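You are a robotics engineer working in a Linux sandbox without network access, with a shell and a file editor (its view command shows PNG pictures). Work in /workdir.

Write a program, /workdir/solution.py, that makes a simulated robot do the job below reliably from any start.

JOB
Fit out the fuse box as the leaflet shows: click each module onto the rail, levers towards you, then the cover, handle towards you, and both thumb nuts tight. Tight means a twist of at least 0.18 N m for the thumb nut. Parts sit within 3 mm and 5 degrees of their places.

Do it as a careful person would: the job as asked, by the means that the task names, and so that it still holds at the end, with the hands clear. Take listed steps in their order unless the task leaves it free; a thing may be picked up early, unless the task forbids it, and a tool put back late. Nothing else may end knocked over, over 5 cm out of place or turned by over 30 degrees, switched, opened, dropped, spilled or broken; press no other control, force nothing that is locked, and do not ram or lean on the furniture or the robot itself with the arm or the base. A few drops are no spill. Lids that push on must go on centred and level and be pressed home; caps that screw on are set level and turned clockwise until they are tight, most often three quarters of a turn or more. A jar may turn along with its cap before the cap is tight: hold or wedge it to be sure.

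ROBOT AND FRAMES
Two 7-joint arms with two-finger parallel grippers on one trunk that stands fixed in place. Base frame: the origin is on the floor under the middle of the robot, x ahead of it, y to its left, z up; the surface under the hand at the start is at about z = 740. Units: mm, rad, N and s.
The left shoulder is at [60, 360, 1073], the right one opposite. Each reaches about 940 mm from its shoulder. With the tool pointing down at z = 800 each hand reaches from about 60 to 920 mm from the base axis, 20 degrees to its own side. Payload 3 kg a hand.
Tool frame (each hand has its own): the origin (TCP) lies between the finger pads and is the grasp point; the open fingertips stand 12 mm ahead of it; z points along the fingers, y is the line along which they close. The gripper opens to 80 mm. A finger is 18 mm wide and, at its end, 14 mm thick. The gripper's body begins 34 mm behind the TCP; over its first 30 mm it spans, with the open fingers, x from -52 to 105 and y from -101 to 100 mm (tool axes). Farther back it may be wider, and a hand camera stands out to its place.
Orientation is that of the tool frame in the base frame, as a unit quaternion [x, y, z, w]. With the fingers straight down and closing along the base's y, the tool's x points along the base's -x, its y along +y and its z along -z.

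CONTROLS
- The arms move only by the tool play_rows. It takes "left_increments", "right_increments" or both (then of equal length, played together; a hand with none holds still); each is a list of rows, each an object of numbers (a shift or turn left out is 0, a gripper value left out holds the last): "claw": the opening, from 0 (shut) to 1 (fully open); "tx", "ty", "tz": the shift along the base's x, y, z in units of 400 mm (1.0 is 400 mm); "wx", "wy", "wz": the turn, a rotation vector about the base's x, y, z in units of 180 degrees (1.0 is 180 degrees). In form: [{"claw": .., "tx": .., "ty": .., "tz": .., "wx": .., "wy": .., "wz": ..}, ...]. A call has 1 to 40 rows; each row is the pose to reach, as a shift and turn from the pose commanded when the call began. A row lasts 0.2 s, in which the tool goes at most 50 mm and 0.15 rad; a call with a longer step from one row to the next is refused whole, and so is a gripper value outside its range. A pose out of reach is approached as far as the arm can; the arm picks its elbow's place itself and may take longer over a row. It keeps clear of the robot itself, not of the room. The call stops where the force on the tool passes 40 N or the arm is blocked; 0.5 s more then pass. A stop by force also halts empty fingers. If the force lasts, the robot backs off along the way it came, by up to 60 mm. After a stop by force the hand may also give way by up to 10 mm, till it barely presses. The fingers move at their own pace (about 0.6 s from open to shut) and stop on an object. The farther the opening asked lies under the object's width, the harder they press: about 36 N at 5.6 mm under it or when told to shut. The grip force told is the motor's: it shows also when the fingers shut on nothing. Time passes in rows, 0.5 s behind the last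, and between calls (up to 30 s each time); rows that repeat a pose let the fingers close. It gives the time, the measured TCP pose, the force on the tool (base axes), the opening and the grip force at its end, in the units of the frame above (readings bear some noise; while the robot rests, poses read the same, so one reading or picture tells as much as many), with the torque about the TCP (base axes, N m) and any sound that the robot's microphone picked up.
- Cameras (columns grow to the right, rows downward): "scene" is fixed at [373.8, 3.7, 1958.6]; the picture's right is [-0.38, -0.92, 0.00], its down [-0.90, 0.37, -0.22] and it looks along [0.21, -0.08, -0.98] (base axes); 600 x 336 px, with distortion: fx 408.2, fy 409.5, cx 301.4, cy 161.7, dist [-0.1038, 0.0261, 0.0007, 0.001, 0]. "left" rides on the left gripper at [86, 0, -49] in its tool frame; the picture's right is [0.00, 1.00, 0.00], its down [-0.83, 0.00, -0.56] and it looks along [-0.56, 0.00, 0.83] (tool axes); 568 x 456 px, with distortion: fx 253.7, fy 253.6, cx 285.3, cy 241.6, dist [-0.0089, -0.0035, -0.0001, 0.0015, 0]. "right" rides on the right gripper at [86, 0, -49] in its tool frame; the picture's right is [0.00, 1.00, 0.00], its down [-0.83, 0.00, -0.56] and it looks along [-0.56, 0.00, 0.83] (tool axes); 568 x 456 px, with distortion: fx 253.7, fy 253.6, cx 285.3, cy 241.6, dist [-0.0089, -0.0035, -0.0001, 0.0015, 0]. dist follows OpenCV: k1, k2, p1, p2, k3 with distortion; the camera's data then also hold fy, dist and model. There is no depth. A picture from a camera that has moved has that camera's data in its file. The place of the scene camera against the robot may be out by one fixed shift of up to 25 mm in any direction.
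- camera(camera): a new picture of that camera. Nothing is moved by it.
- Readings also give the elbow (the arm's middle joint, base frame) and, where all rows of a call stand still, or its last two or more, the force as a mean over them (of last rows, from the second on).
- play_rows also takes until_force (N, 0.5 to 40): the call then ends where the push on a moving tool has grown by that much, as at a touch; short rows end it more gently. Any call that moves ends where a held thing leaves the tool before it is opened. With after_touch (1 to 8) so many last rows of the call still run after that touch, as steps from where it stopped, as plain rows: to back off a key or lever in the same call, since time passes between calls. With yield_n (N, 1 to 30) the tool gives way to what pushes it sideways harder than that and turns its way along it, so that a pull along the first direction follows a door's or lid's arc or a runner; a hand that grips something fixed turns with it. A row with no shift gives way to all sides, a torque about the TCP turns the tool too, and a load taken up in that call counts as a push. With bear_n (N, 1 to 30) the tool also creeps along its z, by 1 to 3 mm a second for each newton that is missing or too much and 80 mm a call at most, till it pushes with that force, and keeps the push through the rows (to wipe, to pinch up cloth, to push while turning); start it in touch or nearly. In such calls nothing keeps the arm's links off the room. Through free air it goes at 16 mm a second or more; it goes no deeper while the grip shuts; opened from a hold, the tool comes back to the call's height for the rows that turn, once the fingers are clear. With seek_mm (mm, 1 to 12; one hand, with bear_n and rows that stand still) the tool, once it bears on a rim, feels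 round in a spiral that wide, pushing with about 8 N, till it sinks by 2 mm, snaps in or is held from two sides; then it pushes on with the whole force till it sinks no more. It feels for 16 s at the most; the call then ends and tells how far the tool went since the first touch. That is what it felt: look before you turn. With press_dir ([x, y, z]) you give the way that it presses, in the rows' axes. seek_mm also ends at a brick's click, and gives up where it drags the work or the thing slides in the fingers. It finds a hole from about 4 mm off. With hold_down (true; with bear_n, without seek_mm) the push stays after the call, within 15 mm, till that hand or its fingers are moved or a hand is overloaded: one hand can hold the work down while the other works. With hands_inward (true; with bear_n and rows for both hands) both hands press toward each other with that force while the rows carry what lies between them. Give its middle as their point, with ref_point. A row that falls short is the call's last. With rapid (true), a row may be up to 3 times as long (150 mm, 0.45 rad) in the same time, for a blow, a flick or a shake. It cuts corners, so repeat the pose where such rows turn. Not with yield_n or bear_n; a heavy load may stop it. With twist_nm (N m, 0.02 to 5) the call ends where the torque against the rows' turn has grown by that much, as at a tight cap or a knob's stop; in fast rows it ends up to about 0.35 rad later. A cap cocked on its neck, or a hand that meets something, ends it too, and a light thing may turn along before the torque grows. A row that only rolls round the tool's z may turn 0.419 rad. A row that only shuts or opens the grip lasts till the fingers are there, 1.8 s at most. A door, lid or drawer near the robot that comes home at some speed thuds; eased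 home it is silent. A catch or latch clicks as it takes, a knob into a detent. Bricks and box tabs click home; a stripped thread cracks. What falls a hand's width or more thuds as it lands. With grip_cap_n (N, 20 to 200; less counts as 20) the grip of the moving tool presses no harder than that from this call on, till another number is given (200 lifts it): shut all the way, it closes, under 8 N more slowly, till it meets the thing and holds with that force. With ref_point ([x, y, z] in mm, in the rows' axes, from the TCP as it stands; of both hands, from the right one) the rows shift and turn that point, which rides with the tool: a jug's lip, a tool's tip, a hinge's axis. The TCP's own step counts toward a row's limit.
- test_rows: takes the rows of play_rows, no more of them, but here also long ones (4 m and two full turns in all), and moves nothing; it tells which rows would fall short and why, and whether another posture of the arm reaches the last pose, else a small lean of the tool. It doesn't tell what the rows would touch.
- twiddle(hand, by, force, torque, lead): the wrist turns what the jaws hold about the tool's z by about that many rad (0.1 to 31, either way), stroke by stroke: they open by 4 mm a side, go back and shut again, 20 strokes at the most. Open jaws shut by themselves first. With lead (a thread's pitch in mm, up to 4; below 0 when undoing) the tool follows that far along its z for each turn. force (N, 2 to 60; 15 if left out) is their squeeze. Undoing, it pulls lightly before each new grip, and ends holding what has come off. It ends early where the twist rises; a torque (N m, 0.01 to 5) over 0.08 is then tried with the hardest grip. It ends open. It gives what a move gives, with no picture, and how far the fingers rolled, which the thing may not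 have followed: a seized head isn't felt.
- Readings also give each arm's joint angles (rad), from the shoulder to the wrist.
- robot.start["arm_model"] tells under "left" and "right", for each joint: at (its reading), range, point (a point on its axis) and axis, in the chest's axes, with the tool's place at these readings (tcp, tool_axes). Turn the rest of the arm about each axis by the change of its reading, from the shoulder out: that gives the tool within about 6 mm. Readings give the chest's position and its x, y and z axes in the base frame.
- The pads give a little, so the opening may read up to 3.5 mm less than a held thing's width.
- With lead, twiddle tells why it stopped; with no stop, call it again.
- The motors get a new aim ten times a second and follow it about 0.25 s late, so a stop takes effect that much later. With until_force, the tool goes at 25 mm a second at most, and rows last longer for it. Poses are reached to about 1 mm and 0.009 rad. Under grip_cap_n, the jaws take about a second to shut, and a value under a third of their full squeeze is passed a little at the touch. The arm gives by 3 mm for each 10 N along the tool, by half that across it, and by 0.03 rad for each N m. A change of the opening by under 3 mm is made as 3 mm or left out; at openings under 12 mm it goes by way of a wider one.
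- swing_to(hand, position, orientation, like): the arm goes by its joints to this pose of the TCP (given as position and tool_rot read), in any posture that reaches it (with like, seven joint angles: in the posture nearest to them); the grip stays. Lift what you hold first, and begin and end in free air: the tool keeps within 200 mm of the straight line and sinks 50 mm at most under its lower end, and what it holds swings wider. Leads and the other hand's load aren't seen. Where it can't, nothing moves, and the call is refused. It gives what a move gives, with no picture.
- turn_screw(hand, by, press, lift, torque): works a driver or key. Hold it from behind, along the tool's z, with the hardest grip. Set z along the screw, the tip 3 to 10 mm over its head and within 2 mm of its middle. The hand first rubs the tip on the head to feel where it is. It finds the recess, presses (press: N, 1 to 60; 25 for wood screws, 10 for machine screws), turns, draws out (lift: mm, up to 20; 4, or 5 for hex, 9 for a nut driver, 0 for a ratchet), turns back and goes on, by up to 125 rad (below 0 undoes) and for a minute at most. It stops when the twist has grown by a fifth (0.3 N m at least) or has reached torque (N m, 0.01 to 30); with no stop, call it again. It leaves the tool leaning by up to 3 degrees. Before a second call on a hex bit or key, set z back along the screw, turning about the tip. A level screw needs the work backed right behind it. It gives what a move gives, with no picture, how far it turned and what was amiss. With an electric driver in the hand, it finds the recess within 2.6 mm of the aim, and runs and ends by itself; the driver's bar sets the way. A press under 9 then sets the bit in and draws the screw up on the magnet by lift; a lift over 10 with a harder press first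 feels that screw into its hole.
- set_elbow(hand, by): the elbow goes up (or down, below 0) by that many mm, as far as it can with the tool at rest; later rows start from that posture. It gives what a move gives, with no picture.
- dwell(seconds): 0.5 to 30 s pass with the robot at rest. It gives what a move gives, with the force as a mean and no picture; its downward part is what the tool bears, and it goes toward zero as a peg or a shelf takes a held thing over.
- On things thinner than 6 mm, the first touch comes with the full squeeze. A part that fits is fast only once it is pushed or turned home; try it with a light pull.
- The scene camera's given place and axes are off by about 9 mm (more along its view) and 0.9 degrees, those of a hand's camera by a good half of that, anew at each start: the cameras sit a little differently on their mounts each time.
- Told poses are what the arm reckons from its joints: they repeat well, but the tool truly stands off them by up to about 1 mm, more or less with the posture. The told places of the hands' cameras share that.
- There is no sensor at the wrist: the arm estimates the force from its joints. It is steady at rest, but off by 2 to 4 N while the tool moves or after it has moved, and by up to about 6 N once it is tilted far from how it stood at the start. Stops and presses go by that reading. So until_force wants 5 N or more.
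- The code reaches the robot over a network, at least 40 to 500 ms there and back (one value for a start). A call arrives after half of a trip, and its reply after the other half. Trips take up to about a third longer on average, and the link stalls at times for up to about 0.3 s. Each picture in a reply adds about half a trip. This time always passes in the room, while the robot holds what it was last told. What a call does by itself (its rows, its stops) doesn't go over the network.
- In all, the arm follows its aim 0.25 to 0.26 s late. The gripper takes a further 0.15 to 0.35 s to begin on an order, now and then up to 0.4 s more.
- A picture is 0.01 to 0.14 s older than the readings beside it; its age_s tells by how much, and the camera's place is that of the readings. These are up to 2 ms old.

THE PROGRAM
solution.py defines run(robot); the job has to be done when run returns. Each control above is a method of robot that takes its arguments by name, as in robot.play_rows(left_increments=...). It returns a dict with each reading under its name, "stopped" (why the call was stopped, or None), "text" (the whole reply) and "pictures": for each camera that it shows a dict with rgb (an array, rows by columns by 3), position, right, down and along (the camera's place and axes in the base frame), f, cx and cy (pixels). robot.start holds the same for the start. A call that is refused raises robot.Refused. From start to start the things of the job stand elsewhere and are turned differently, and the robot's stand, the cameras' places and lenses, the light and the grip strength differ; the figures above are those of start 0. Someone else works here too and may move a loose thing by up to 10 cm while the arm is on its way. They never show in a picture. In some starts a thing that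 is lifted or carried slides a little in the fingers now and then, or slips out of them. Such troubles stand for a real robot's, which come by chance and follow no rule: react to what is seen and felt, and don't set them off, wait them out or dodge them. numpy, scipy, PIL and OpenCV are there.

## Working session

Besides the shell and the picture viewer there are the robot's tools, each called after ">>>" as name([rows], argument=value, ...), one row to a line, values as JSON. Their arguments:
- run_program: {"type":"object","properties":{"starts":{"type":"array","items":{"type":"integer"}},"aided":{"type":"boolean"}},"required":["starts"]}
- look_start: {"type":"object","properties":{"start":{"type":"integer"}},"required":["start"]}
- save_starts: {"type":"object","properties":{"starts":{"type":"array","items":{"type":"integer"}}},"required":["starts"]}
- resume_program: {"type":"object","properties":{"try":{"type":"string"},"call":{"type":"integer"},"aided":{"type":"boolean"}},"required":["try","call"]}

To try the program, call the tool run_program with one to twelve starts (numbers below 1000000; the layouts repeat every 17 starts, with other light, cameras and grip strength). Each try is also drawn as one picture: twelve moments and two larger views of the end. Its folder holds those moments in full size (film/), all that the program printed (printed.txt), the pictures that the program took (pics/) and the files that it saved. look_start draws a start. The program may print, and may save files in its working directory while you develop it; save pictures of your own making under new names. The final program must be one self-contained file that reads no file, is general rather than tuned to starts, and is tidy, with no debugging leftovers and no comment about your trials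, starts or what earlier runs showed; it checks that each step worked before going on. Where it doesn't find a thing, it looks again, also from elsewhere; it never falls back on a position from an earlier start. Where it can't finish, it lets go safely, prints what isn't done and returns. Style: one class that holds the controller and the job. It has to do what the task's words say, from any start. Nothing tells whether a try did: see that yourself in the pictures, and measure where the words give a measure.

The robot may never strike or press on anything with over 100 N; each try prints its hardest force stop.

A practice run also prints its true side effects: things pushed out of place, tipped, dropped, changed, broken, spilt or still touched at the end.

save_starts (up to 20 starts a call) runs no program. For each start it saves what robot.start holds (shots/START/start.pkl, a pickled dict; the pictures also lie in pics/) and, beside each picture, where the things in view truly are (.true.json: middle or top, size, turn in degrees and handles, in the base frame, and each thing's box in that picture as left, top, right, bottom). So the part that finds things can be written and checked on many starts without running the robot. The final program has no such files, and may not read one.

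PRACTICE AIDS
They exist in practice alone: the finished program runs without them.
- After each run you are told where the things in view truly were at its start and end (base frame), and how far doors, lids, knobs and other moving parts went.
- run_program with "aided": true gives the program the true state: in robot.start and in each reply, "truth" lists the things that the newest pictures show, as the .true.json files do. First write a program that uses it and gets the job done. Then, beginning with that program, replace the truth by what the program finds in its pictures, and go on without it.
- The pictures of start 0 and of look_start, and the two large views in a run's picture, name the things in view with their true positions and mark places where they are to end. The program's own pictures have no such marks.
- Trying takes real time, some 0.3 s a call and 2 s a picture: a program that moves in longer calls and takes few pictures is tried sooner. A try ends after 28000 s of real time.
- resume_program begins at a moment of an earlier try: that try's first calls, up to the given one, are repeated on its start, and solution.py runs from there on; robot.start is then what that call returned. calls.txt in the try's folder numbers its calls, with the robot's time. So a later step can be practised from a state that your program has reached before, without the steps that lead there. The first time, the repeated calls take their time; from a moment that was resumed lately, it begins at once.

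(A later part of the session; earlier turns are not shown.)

```bash
cd /workdir; cat src/b_vision.py
```

```text
# ---------------------------------------------------------------------------- pictures

def project(lens, points):
    """Pixels (column, row) of points given in the camera's frame."""
    depth = np.maximum(points[..., 2], 1.0)
    x, y = points[..., 0] / depth, points[..., 1] / depth
    k1, k2, p1, p2 = (float(k) for k in lens["dist"][:4])
    square = np.minimum(x * x + y * y, 4)
    gain = 1 + (k1 + k2 * square) * square
    return np.stack([lens["f"] * (x * gain + 2 * p1 * x * y + p2 * (square + 2 * x * x)) + lens["cx"],
                     lens["fy"] * (y * gain + 2 * p2 * x * y + p1 * (square + 2 * y * y)) + lens["cy"]], -1)


def coarse_rays(lens):
    """The rays, in the camera's frame, of every second pixel of every second row."""
    pixels = np.mgrid[:len(lens["rgb"]):2, :len(lens["rgb"][0]):2][::-1].reshape(2, -1).T.astype(float)
    matrix = np.array([[lens["f"], 0, lens["cx"]], [0, lens["fy"], lens["cy"]], [0, 0, 1]])
    flat = cv2.undistortPoints(pixels[:, None].copy(), matrix, np.array(lens["dist"], float))[:, 0]
    return np.c_[flat, np.ones(len(flat))]


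def coarse_index(view, points):
    """Which of those coarse pixels show these points of the camera's frame, and whether any does."""
    rows, columns = view.image[::2, ::2].shape[:2]
    u, v = np.moveaxis(np.rint(project(view.lens, points) / 2).astype(int), -1, 0)
    inside = (u >= 0) & (u < columns) & (v >= 0) & (v < rows) & (points[..., 2] > 20)
    return (v * columns + u) * inside, inside


def likeness(view, bench_colour):
    """How well each coarse pixel goes with each colour of the palette, from 0 to 1."""
    balance = 115 * np.array([0.82, 1, 0.87]) / bench_colour
    red, green, blue = np.log((view.image[::2, ::2].reshape(-1, 3) * balance + 8) / 123).T
    light = np.maximum(np.maximum(red, green), blue)
    out = []
    for a, a_span, b, b_span, darkest, brightest in PALETTE.values():
        hue = ((red - green - a) / a_span) ** 2 + ((blue - green - b) / b_span) ** 2
        hue = hue / (1 + 6 * np.maximum(-0.7 - light, 0) * (brightest < 0))  # the darkest pixels have no sure hue
        out.append(1 / (1 + hue ** 2) / (1 + np.exp(6 * np.maximum(darkest - light, light - brightest))))
    return np.array(out, np.float32)


def edge_maps(image):
    """For eight directions: how plain an edge across that direction lies within two pixels, from 0 to 1."""
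    gain = np.sqrt(30 / (cv2.blur(image.mean(2), (7, 7)) + 15))
    dx, dy = (cv2.Sobel(image, cv2.CV_32F, *order) / 4 for order in ((1, 0), (0, 1)))
    slopes = np.array([norm(dx * np.cos(way) + dy * np.sin(way), axis=2) * gain for way in np.arange(8) * np.pi / 8])
    plain = (np.clip(slopes / 10 - 0.3, 0, 1) * (slopes > 0.9 * slopes.max(0))).astype(np.float32)
    return np.array([cv2.GaussianBlur(cv2.dilate(each, np.ones((3, 3))), (0, 0), 0.8) for each in plain])


def nearness(distance):
    """How much a picture counts for what it shows from that far."""
    return np.minimum(1, (300 / distance) ** 2)


def support(matches):
    """The share of a model's plainly visible edges that the pictures bear out."""
    hits = sum(np.sum(m.bold * (m.miss < m.allowed)) for m in matches)
    return hits / (sum(np.sum(m.bold) for m in matches) + 4)


def lowest(name, at):
    return underside(MODELS[name], at) if name != "leaflet" else at[2, 3]


def middle(name, at):
    return carry(at, MODELS[name].middle)


def levelled(at):
    """The pose with the axis that is nearest to upright made quite upright."""
    axis = at[:3, np.abs(at[2, :3]).argmax()]
    spin = np.cross(axis * np.sign(axis[2]), UP)
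    return nudged(at, 0, spin * np.arcsin(norm(spin)) / (norm(spin) + 1e-12))


class FuseBoxJob:
    def __init__(self, robot):
        self.robot = robot
        self.readings = robot.start
        self.arms = {hand: arm_of(robot.start, hand) for hand in SIDE}
        self.random = np.random.default_rng(0)
        self.where = {}  # thing: its pose
        self.mount = {}  # hand: its camera's pose against the TCP and the camera's told axes
        self.bench_colour = {}  # hand: the bench as its camera shows it
        self.bench = None  # outline of the bench top
        self.hand = None  # the hand at work; the other one waits aside
        self.load = None  # what that hand holds, and how
        self.fitted = []  # the parts that are in their places
        self.shunned = []  # hands and tool poses that didn't work out
        self.unsure = False  # whether a setback may have shifted things since the last survey

    # ------------------------------------------------------------------------- seeing

    def view_of(self, hand, picture, readings):
        axes = Rotation.from_matrix(np.c_[picture["right"], picture["down"], picture["along"]]).as_matrix()
        tool = frame(Rotation.from_quat(readings[hand + "_tool_rot"]).as_matrix(), readings[hand + "_position"])
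        self.mount.setdefault(hand, frame(np.eye(3), (picture["position"] - tool[:3, 3]) @ axes))
        image = cv2.GaussianBlur(np.asarray(picture["rgb"], np.float32), (0, 0), 0.6)
        return Record(hand=hand, lens=picture, image=image, tool=tool, told=frame(axes, tool[:3, 3]), wobble=np.eye(4),
                      fingers=hand_model(float(readings[hand + "_grip_width"]), 1.5), rays=None, colours=None)

    def eye(self, view):
        """The pose of the camera that took a view."""
        return view.told @ self.mount[view.hand] @ view.wobble

    def in_sight(self, view, points):
        """The share of these points that lie within a view's picture."""
        return coarse_index(view, carry(inv(self.eye(view)), points))[1].mean()

    def trace(self, view, rays):
        """What rays from a view's camera meet: distance in ray lengths, colour (-1: the hand) and face."""
        eye = self.eye(view)
        reach = (TABLE - 2 - eye[2, 3]) / np.minimum(rays @ eye[2, :3], -1e-3)
        colour, face = np.zeros(len(rays), int), np.zeros(len(rays), int)
        for name, at in list(self.where.items()) + [(None, view.tool)]:
            local = inv(at) @ eye
            which, far, tint, side = cast(MODELS[name] if name else view.fingers, local[:3, 3], rays @ local[:3, :3].T)
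            nearer = far < reach[which]
            which = which[nearer]
            reach[which], colour[which], face[which] = far[nearer], tint[nearer] if name else -1, side[nearer]
        return reach, colour, face

    def room(self, model, at, names, shifts=((0, 0, 0),)):
        """The least gap between a model and the things named, up to 100, for each of these shifts of the model."""
        shifts = np.asarray(shifts, float)
        least = np.full(len(shifts), 100.0)
        for name in names:
            other, other_at = MODELS[name], self.where[name]
            apart = norm(carry(at, model.middle) + shifts - middle(name, other_at), axis=1)
            near = apart - model.radius - other.radius < least
            if near.any():
                least[near] = np.minimum(least[near], gap(model, at, other, other_at, shifts[near]))
        return least

    def on_bench(self, points, margin=0.0):
        """Whether points lie over the bench top, at least this far from its edge."""
        along = np.roll(self.bench, -1, 0) - self.bench
        inward = along[:, ::-1] * [-1, 1] / norm(along, axis=1)[:, None]
        return (np.asarray(points)[..., :2] @ inward.T - (self.bench * inward).sum(1) > margin).all(-1)

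    def learn_bench(self, views):
        """Takes the bench's colour in each camera, and its outline, from the first views."""
        cells = np.mgrid[150:1300:10, -1100:1100:10, TABLE:TABLE + 1][..., 0].transpose(1, 2, 0)
        ahead = (np.abs(cells[..., 0] - 600) < 250) & (np.abs(cells[..., 1]) < 500)
        shown = [coarse_index(view, carry(inv(self.eye(view)), cells)) for view in views]
        for hand in SIDE:
            pixels = np.vstack([view.image[::2, ::2].reshape(-1, 3)[index[inside & ahead]]
                                for view, (index, inside) in zip(views, shown) if view.hand == hand])
            tint = np.log(pixels + 8) @ [-1, 2, -1]
            low, high = np.percentile(tint, (60, 90))
            self.bench_colour[hand] = np.median(pixels[(tint > low) & (tint < high)], 0)
        votes = sum((likeness(view, self.bench_colour[view.hand])[0][index] - 0.4) * inside
                    for view, (index, inside) in zip(views, shown))
        top = cv2.morphologyEx((votes > 0.2).astype(np.uint8), cv2.MORPH_OPEN, np.ones((5, 5), np.uint8))
        hull = cv2.convexHull(cells[top > 0][:, :2].astype(np.float32))
        self.bench = cv2.approxPolyDP(hull, 8, True)[:, 0].astype(float)

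    def match_edges(self, view, name, span):
        """Pairs a thing's visible edges with the nearest edges of the picture, up to span pixels off."""
        points, tangents = MODELS[name].edges
        local = inv(self.eye(view)) @ self.where[name]
        seen = carry(local, points)
        pixels = project(view.lens, seen)
        along = project(view.lens, carry(local, points + tangents)) - pixels
        scale = seen[:, 2] / view.lens["f"]
        keep = np.flatnonzero((scale > 0.1) & (norm(along, axis=1) * scale > 0.25) & (pixels > 6).all(1)
                              & (pixels < np.array(view.image.shape[1::-1]) - 7).all(1))
        if len(keep) < 5:
            return None
        along = along / (norm(along, axis=1)[:, None] + 1e-9)
        across = along[:, ::-1] * [-1, 1]
        beside = np.c_[across * scale[:, None], np.zeros(len(seen))][keep]
        rays = seen[keep] + np.array([-2.2, -0.4, 0.4, 2.2])[:, None, None] * beside
        reach, colour, face = (a.reshape(4, -1) for a in self.trace(view, rays.reshape(-1, 3)))
        surface = colour * 3 + face
        clean = ((np.abs(reach[1:3].min(0) - 1) * norm(seen[keep], axis=1) < 2.5) & (colour >= 0).all(0)
                 & (surface[0] == surface[1]) & (surface[1] != surface[2]) & (surface[2] == surface[3]))
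        keep, bold = keep[clean], (colour[1] != colour[2])[clean]
        if not len(keep):
            return None
        pixels, along, across = pixels[keep], along[keep], across[keep]
        steps = np.arange(-span - 1.25, span + 1.3, 0.25)
        line = pixels[:, None] + steps[:, None] * across[:, None]
        profile = sum(cv2.remap(view.image, (line + k * along[:, None]).astype(np.float32), None, cv2.INTER_LINEAR,
                                borderMode=cv2.BORDER_REPLICATE) for k in (-1, 0, 1)) / 3
        slope = norm(profile[:, 8:] - profile[:, :-8], axis=2) * np.sqrt(30 / (profile.mean((1, 2)) + 15))[:, None]
        before, at, after, steps = slope[:, :-2], slope[:, 1:-1], slope[:, 2:], steps[5:-5]
        merit = ((at >= before) & (at > after) & (at > 4)) * np.minimum(at, 25) * np.exp(-(steps / span) ** 2)
        best = np.arange(len(keep)), merit.argmax(1)
        bend = np.minimum(before[best] - 2 * at[best] + after[best], -1e-6)
        miss = steps[best[1]] + np.clip((before[best] - after[best]) / bend / 8, -0.25, 0.25)
        weight = (merit[best] > 0) * np.minimum(at[best], 20) / 20
        return Record(view=view, name=name, points=points[keep], target=pixels + miss[:, None] * across,
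                      across=across, weight=weight, bold=bold, miss=np.where(weight > 0, np.abs(miss), np.inf),
                      allowed=0.8 + 0.3 / scale[keep])

    def adjust(self, matches, priors, scale):
        """Least squares on edge matches, in which misses of well over scale pixels count for little.

        priors maps what is free to (expected pose, axes, six deviations along and about them): a thing
        by its name, a camera's mount by its hand, and the arm's own error in one view by that view's id."""
        slots = {key: slice(6 * i, 6 * i + 6) for i, key in enumerate(priors)}
        views = {id(m.view): m.view for m in matches}
        for _ in range(4):
            normal, gradient = np.zeros((6 * len(slots),) * 2), np.zeros(6 * len(slots))
            for m in matches:
                eye, at = self.eye(m.view), self.where[m.name]
                seen = carry(inv(eye) @ at, m.points)
                error = ((project(m.view.lens, seen) - m.target) * m.across).sum(1)
                pull = np.c_[m.across, -(m.across * seen[:, :2]).sum(1) / seen[:, 2]] * (m.view.lens["f"] / seen[:, 2:])
                push = pull @ eye[:3, :3].T
                by_camera = -np.c_[pull, np.cross(seen, pull)]
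                by_thing = np.c_[push, np.cross(m.points @ at[:3, :3].T, push)]
                blocks = [(slots[key], rows) for key, rows in
                          ((m.name, by_thing), (m.view.hand, by_camera), (id(m.view), by_camera)) if key in slots]
                weight = m.weight ** 2 / (1 + (error / scale) ** 2)
                for a, rows in blocks:
                    gradient[a] += rows.T @ (weight * error)
                    for b, columns in blocks:
                        normal[a, b] += (rows.T * weight) @ columns
            current = {**self.where, **self.mount, **{key: view.wobble for key, view in views.items()}}
            for key, (expected, axes, deviations) in priors.items():
                root = np.kron(np.eye(2), axes.T) / np.array(deviations)[:, None]
                normal[slots[key], slots[key]] += root.T @ root
                gradient[slots[key]] += root.T @ root @ offset(current.get(key, expected), expected)
            step = -np.linalg.solve(normal, gradient)
            for key, slot in slots.items():
                moved = nudged(current.get(key, np.eye(4)), step[slot][:3], step[slot][3:])
                if key in views:
                    views[key].wobble = moved
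                elif key in SIDE:
                    self.mount[key] = moved
                elif key in MODELS:
                    self.where[key] = moved

    def fit(self, views, priors, spans=(4, 3, 2)):
        """Fits whatever priors name to the edges in these views; returns the last matches."""
        for span in spans:
            matches = [m for view in views for name in priors if name in MODELS
                       for m in [self.match_edges(view, name, span)] if m]
            self.adjust(matches, priors, span / 4)
        return matches

    def loosely(self, name):
        """The prior of a thing that may lie in any way."""
        return self.where[name], np.eye(3), [5, 5, 5, 0.15, 0.15, 0.15]

    def resting(self, name, slack=0.1):
        """The prior of a thing that may have shifted, but lies as level and as high as it did."""
        return self.where[name], np.eye(3), [5, 5, slack, slack / 50, slack / 50, 0.15]

    def evidence(self, view):
        """What each colour would explain of a view beyond the things known, and how far off those are."""
        if view.rays is None:
            view.rays, view.colours = coarse_rays(view.lens), likeness(view, self.bench_colour[view.hand])
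        eye = self.eye(view)
        reach, colour, _ = self.trace(view, view.rays)
        beyond = (colour == 0) & ~self.on_bench(carry(eye, view.rays * reach[:, None]), 8)
        known = np.where(beyond, view.colours.max(0), view.colours[colour, np.arange(len(colour))])
        return Record(view=view, gain=2 * (view.colours - np.maximum(known, 0.5)), reach=reach.astype(np.float32))

    def appeal(self, name, poses, evidence, count):
        """How much of a thing's skin, at each of these poses, the pictures' colours speak for."""
        points, normals, colours = (a[:count] for a in MODELS[name].skin)
        total, shown = np.zeros(len(poses)), np.full(len(poses), 0.5)
        points, normals = points.astype(np.float32), normals.astype(np.float32)
        for each in evidence:
            local = (inv(self.eye(each.view)) @ poses).astype(np.float32)
            some = np.flatnonzero(coarse_index(each.view, local[:, :3, :3] @ MODELS[name].middle + local[:, :3, 3])[1]
                                  | (name not in MODULES))
            axes, origin = local[some, :3, :3], local[some, :3, 3]
            seen = points @ axes.transpose(0, 2, 1) + origin[:, None]
            facing = -(np.einsum("nij,ni->nj", axes, origin) @ normals.T + (normals * points).sum(1))
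            index, inside = coarse_index(each.view, seen)
            distance = norm(axes @ MODELS[name].middle + origin, axis=1)
            trust = nearness(distance)
            weight = np.maximum(facing, 0) * inside * (trust / distance)[:, None]
            total[some] += (weight * (seen[..., 2] < each.reach[index] + 4) * each.gain[colours, index]).sum(1)
            shown[some] += inside.mean(1) * trust
        return total / shown / (norm(normals, axis=1).sum() / 4)

    def polish(self, name, at, evidence, spread):
        """Climbs from a pose to where the colours fit best, by random steps that narrow down."""
        centred = frame(np.eye(3), MODELS[name].middle)
        for narrowing in 0.82 ** np.arange(9):
            steps = self.random.normal(size=(90, 6)) * spread * narrowing
            poses = np.repeat((at @ centred)[None], len(steps), 0)
            poses[:, :3, :3] = Rotation.from_rotvec(steps[:, 3:]).as_matrix() @ at[:3, :3]
            poses[:, :3, 3] += steps[:, :3]
            best = steps[np.argsort(-self.appeal(name, poses @ inv(centred), evidence, 400))[:8]].mean(0)
            at = nudged(at @ centred, best[:3], best[3:]) @ inv(centred)
        return at

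    def proposals(self, name, evidence, near, levels, rests):
        """Rough poses of a thing, the likeliest first, each unlike the ones before it."""
        model = MODELS[name]
        cells = np.mgrid[200:1200:7, -1000:1000:7].reshape(2, -1).T
        cells = cells[self.on_bench(cells) & (True if near is None else norm(cells - near[:2], axis=1) < 220)]
        turns = np.array([pose(yaw=yaw) for yaw in range(0, 360, 40 if name in NUTS else 15)])
        starts, gains = [], []
        for rest, level in itertools.product(rests, levels):
            height = TABLE + level - lowest(name, rest) + carry(rest, model.anchor)[2]
            spots = np.c_[cells, np.full(len(cells), height)]
            total, shown = 0, 0.5
            for each in evidence:
                seen = carry(inv(self.eye(each.view)), spots)
                index, inside = coarse_index(each.view, seen)
                trust = (inside & (seen[:, 2] < each.reach[index] + 15)) * nearness(norm(seen, axis=1))
                total, shown = total + trust * np.maximum(each.gain[model.anchor_colour, index], -0.5), shown + trust
            gain = total / shown
            for i in np.argsort(-gain)[:900]:
                starts.append(frame(rest[:3, :3], spots[i] - carry(rest, model.anchor)))
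                gains.append(gain[i])
        likely = np.flatnonzero(np.array(gains) > 0.5 * max(gains, default=0))
        if not len(likely):
            return
        starts = np.array(starts)[self.random.permutation(likely)[:900]]
        anchors = starts[:, :3, :3] @ model.anchor + starts[:, :3, 3]
        poses = np.repeat(starts[:, None], len(turns), 1)
        poses[..., :3, :3] = turns[:, :3, :3] @ poses[..., :3, :3]
        poses[..., :3, 3] = anchors[:, None] - poses[..., :3, :3] @ model.anchor
        poses = poses.reshape(-1, 4, 4)
        for count, kept in ((40, 1500), (400, 400)):
            poses = poses[np.argsort(-self.appeal(name, poses, evidence, count))[:kept]]
        taken = []
        while len(poses):
            if not self.buried(name, poses[0], 12):
                yield poses[0]
            taken.append(middle(name, poses[0]))
            places = poses[:, :3] @ np.r_[model.middle, 1]
            along, _, upright = (poses[:, :3, :3] * poses[0, :3, :3]).sum(1).T
            turned = (upright < 0.8) | (name not in NUTS) & ((np.abs(along) if name in MODULES else along) < 0.8)
            crowded = (norm(places[:, None] - taken, axis=2) < 45).sum(1) >= 4
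            poses = poses[(turned | (norm(places - taken[-1], axis=1) > 20)) & ~crowded]

    def settle(self, name, views):
        """Fits a thing freely; if it then lies nearly flat, fits it as lying quite flat. Returns the support."""
        if name not in HOMES:
            at, spans = self.where[name], (20, 20, 12, 6, 3, 2) if name == "leaflet" else (6, 4, 3, 2)
            self.where[name] = pose(*at[:2, 3], TABLE, heading(at[:3, 0])) @ MODELS[name].rests[0]
            return support(self.fit(views, {name: self.resting(name)}, spans))
        matches = self.fit(views, {name: self.loosely(name)}, (4, 3, 2, 2))
        flat = levelled(self.where[name])
        if norm(offset(flat, self.where[name])[3:]) < (1.0 if name in NUTS else 0.045):
            height = lowest(name, flat) - TABLE
            self.where[name] = nudged(flat, -height * UP * (abs(height) < 3))
            matches = self.fit(views, {name: self.resting(name, 0.1 if abs(height) < 3 else 0.3)}, (2, 2))
        return support(matches)

    def buried(self, name, at, depth):
        """Whether a part at this pose would reach that deep into another thing."""
        solid = [other for other in self.others(name) if other != "holder"]
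        return name in HOMES and self.room(MODELS[name], at, solid)[0] < -depth

    def mistaken(self, name, at, evidence):
        """Whether a part at this pose would lie inside something or in the air, or looks more like another one."""
        inside = self.buried(name, at, 9 if name in NUTS else 6)  # a stud may be in a nut
        afloat = lowest(name, at) > TABLE + 8 and self.room(MODELS[name], at, self.where)[0] > 4
        rivals = [other for other in MODULES if name in MODULES and other not in (name, "blank", *self.where)
                  and MODULES[other][1] == MODULES[name][1]]
        own, *theirs = (self.appeal(each, at[None], evidence, 2000)[0] for each in (name, *rivals))
        return inside or afloat or max(theirs, default=own) > own + 0.1

    def judge(self, name, evidence):
        """Settles a thing as it is noted, and keeps it or its reverse: a module's lever is told by
        its colour, and the collar of a nut that lies on its side by its edges."""
        views = [each.view for each in evidence]
        edges, at = self.settle(name, views), self.where[name]
        if name in MODULES and name != "blank":
            if self.appeal(name, np.array([at, at @ pose(yaw=180)]), evidence, 2000).argmax():
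                self.where[name] = at @ pose(yaw=180)
                edges, at = self.settle(name, views), self.where[name]
        elif name in NUTS and abs(at[2, 2]) < 0.5 and len(views) > 1:
            self.where[name] = at @ pose(z=21, roll=180)
            edges, at = max((edges, at), (self.settle(name, views), self.where[name]), key=lambda way: way[0])
        del self.where[name]
        mistaken = name in HOMES and self.mistaken(name, at, evidence)
        return Record(at=at, edges=edges, colours=self.appeal(name, at[None], evidence, 2000)[0], mistaken=mistaken)

    def hints(self, name):
        """Poses of a thing that follow from other things: modules in their pockets, a nut on its stud,
        and the holder round the modules that stand in it."""
        if name in MODULES and "holder" in self.where:
            return [self.where["holder"] @ pose(*MODULES[name][2], 6)]
        if name in NUTS and "cover" in self.fitted:
            return [self.where["cover"] @ pose(0, NUTS[name], 12)]
        if name != "holder":
            return []
        standing = [other for other in MODULES if other in self.where and slant(self.where[other][:3, 2]) < 5
                    and abs(self.where[other][2, 3] - TABLE - 6) < 3]
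        guesses = [levelled(self.where[other]) @ inv(pose(*MODULES[other][2])) for other in standing[:3]]
        return [nudged(at, (TABLE - at[2, 3]) * UP) for at in guesses]

    def candidates(self, name, evidence, near, levels, hints):
        """Yields judged poses of a thing: first the hints, then what the colours suggest, last askew."""
        model = MODELS[name]
        if name in MODULES:
            groups = [(model.rests, [7, 7, 3, 0.1, 0.1, 0.12]), (LEANS, [7, 7, 5, 0.15, 0.15, 0.15])]
        elif name in NUTS:
            groups = [(rests, [7, 7, 0, 0, 0, 0.3]) for rests in (model.rests[:1], model.rests[1:])]
        else:
            groups = [(model.rests, [10, 40, 0, 0, 0, 0.05] if name == "leaflet" else [7, 7, 0, 0, 0, 0.12])]
        proposed = ((at, spread) for rests, spread in groups if levels
                    for at in itertools.islice(self.proposals(name, evidence, near, levels, rests), 8))
        for rough, spread in itertools.chain(((at, None) for at in hints), proposed):
            corners = carry(rough, model.corners)
            close = sorted(evidence, key=lambda each: norm(self.eye(each.view)[:3, 3] - corners.mean(0)))
            close = [each for each in close if self.in_sight(each.view, corners) > 0.3][:6]
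            self.where[name] = self.polish(name, rough, close, spread) if spread else rough
            yield self.judge(name, close)

    def search(self, name, views, hints=(), near=None, levels=(0,)):
        """Looks for a thing in these views: at the hinted poses, then resting at these heights over the bench,
        anywhere or near a point. Notes its pose and returns whether it is there."""
        self.where.pop(name, None)
        hints = [*hints, *self.hints(name)]
        least_edges = 0.68 if name in NUTS else 0.2 if name == "holder" else 0.55
        evidence = [self.evidence(view) for view in views]
        best, merit = None, least_edges + 0.15
        for count, each in enumerate(self.candidates(name, evidence, near, levels, hints)):
            if DEBUG > 1: f = each; print("      cand", name, round(f.edges, 2), round(f.colours, 2), f.mistaken, f.at[:3, 3], f.at[2, :3], round(heading(f.at[:3, 0])))
            hinted = count < len(hints)
            score = each.edges + each.colours / 2 + 0.05 * hinted
            least_colours = 1.5 * (0.8 - each.edges) if name in NUTS else 0.02
            coloured = each.colours > (-0.3 if hinted and each.edges > 0.75 else least_colours)
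            if coloured and not each.mistaken and each.edges > least_edges and score > merit:
                best, merit = each, score
            if best and best.edges > 0.7 and merit > 0.9 and count != len(hints):
                break
        if best:
            if DEBUG: print("    found", name, round(best.edges, 2), round(best.colours, 2), best.at[:3, 3].round(1), best.at[2, :3].round(2), round(heading(best.at[:3, 0])), "of", count + 1)
            self.where[name] = best.at
        return bool(best)

    def calibrate(self, views):
        """Finds the case in each view by itself, then the camera mounts with which all views agree."""
        evidence = [self.evidence(view) for view in views]
        rough = next(self.proposals("case", evidence, None, (0,), MODELS["case"].rests), None)
        if rough is None:
            return False
        rough = self.polish("case", rough, evidence, [8, 8, 0, 0, 0, 0.1])
        matches = []
        for each in evidence:
            if self.in_sight(each.view, carry(rough, MODELS["case"].corners)) > 0.4:
                self.where["case"] = self.polish("case", rough, [each], [6, 6, 5, 0, 0, 0.02])
                prior = self.where["case"], np.eye(3), [5, 5, 5, 0.01, 0.01, 0.05]
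                own = self.fit([each.view], {"case": prior}, (6, 4, 3, 2))
                if DEBUG: print("   cal", each.view.hand, round(support(own), 2), self.where["case"][:3, 3])
                matches += own if support(own) > 0.6 else []
        self.where["case"] = rough
        priors = {"case": self.resting("case"), **self.mount_priors()}
        for scale in (30, 3, 1):
            self.adjust(matches, priors, scale)
        matches = self.fit(views, priors, (3, 2))
        if all(support([m for m in matches if m.view.hand == hand]) > 0.55 for hand in SIDE):
            return True
        del self.where["case"]
        return False

    def mount_priors(self):
        return {hand: (at, np.eye(3), [10, 10, 10, 0.02, 0.02, 0.02]) for hand, at in self.mount.items()}

    def refine_mounts(self, views):
        """Fits the mounts once more, together with all that is known and each view's small error of the arm."""
        priors = {name: self.resting(name, 0.05 if abs(lowest(name, at) - TABLE) < 0.5 else 1.0)
                  for name, at in self.where.items() if name in (*MODULES, "case", "cover")}
        priors.update({id(view): (np.eye(4), np.eye(3), [0.08] * 3 + [0.0002] * 3) for view in views})
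        self.fit(views, {**priors, **self.mount_priors()}, (3, 2, 2))
```

```bash
cd /workdir; ls runs | tail -12; d=runs/035_start32; ls $d | head -20; ls $d | wc -l; grep -v "^    \(mv\|move\)" $d/printed.txt | grep -n "DROP\|Setback\|WORK\|found blank\|Fitted\|==\|TRUE\|Not" | tail -40; cat dev/rv.py; cat dev/stress2.py
```

```text
031_start307
032_start307
033_start309
034_start307
035_start17
035_start18
035_start20
035_start23
035_start26
035_start28
035_start30
035_start32
calls.txt
film
film.png
pics
printed.txt
solution.py
v001.pkl
7
110:WORK FREE black [15.39 71.34 34.04] [-0. -1.  0.] t 130.9
128:WORKED FREE True
156:    found blank 0.82 0.92 [468.2 229.5 748.4] [-0.  1. -0.] -80 of 1
169:[246 s] Setback: the black isn't where it was.
198:    found blank 0.8 0.91 [468.3 229.3 748.4] [-0.  1. -0.] -80 of 1
268:[368 s] Fitted: black.
269:== purple 368.1
338:[444 s] Fitted: purple.
339:== blue 443.7
356:STRESS DROP blue [  4.58  16.71 180.33] t 458.0
357:[460 s] Setback: the blue has slipped out.
384:    found blank 0.82 0.91 [468.2 229.2 748.5] [-0.  1.  0.] -80 of 1
396:    found blank 0.82 0.91 [468.2 229.2 748.5] [-0.  1.  0.] -80 of 1
408:    found blank 0.82 0.91 [468.2 229.2 748.5] [-0.  1.  0.] -80 of 1
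449:[564 s] Fitted: blue.
450:== orange 563.5
518:[635 s] Fitted: orange.
519:== yellow 635.4
566:STRESS DROP yellow [-14.99  23.21 180.02] t 690.6
567:[692 s] Setback: the yellow has slipped out.
592:    found blank 0.84 0.91 [468.3 229.5 748.4] [-0.  1. -0.] -80 of 1
602:    found blank 0.84 0.91 [468.3 229.5 748.4] [-0.  1. -0.] -80 of 1
612:    found blank 0.84 0.91 [468.3 229.5 748.4] [-0.  1. -0.] -80 of 1
712:[858 s] Fitted: yellow.
713:== green 858.1
749:[892 s] Fitted: green.
750:== blank 891.5
758:    found blank 0.96 0.78 [467.5 229.4 748.5] [-0.  1. -0.] -80 of 1
760:    found blank 0.95 0.54 [467.8 229.8 748.5] [-0.  1.  0.] -80 of 1
784:    found blank 0.96 0.43 [449.9 -80.3 740. ] [-0. -0.  1.] 45 of 1
786:    found blank 0.95 0.52 [449.9 -80.3 740. ] [-0. -0.  1.] 45 of 1
795:STRESS DROP blank [-17.05 -12.04 180.12] t 936.9
796:[938 s] Setback: the blank has slipped out.
917:== blank 1114.9
1036:== grey 1312.9
1079:== grey 1422.8
1080:== blank 1422.8
1081:== blank 1422.8
1082:== grey 1422.8
1083:== grey 1422.8
"""restore a job from a vNNN dump"""
import sys,pickle,numpy as np,cv2,glob
from off import *
from types import SimpleNamespace as Record
FILES=['a_head.py','b_vision.py','c_job.py']
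def G(debug=1):
    g=build(FILES); g['DEBUG']=debug; return g
def load(g,run,n):
    d=pickle.load(open(glob.glob(f'/workdir/runs/{run}*/v{n:03d}.pkl')[0],'rb'))
    J=g["FuseBoxJob"](Fake({**pickle.load(open("/workdir/shots/4/start.pkl","rb")),**d["state"]}))
    J.where=dict(d['where']); J.mount=dict(d['mount']); J.bench=d['bench']; J.bench_colour=d['bench_colour']; J.fitted=list(d['fitted']); J.hand=d['hand']
    J.load=d['load'] and Record(**d['load'])
    lens=dict(d['lens'],rgb=cv2.imdecode(d['png'],1))
    return J,J.view_of(d['hand'],lens,d['state']),d
def sheet(ims,cols,path):
    h,w=ims[0].shape[:2]; ims=list(ims)
    while len(ims)%cols: ims.append(np.zeros_like(ims[0]))
    cv2.imwrite(path,np.vstack([np.hstack(ims[i:i+cols]) for i in range(0,len(ims),cols)]))


# ---- practice harness: lets modules go over the case on purpose, to exercise the recovery
TIME_LIMIT = 1350
_S = {}
_click_in, _work_free, _look = FuseBoxJob.click_in, FuseBoxJob.work_free, FuseBoxJob.look


def click_in(self, name, turn):
    if "rng" not in _S:
        _S["rng"] = rng = np.random.default_rng(int(abs(self.robot.start["left_position"][0]) * 10 + self.robot.start["pictures"]["scene"]["f"] * 100))
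        _S["plan"] = {each for each in MODULES if rng.random() < 0.6}
    if name in _S["plan"]:
        _S["plan"].remove(name)
        rng = _S["rng"]
        at = self.aim(turn, (rng.normal(0, 20), rng.normal(10, 45), 100)) @ pose(yaw=rng.normal(0, 25), pitch=rng.normal(0, 12))
        self.travel(raised(at))
        print("STRESS DROP", name, (inv(self.where["case"]) @ self.tool())[:3, 3], "t", self.readings["time_s"])
        self.order("play_rows", **self.rows([self.tool()] * 3, self.tool(), self.load.width + 12))
        self.check_load()
    return _click_in(self, name, turn)


def work_free(self, name, bold):
    local = inv(self.where["case"]) @ self.where[name]
    print("WORK FREE", name, carry(local, MODELS[name].middle), local[2, :3], "t", self.readings["time_s"])
    dump(self, _S["view"])
    done = _work_free(self, name, bold)
    print("WORKED FREE", done)
    return done


def look(self):
    _S["view"] = _look(self)
    return _S["view"]


def run(robot):
    job = FuseBoxJob(robot)
    job.persist(job.begin)
    print("ALL IN", job.fit_all(MODULES), job.fitted)
    job.persist(job.park)


FuseBoxJob.click_in, FuseBoxJob.work_free, FuseBoxJob.look = click_in, work_free, look
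```

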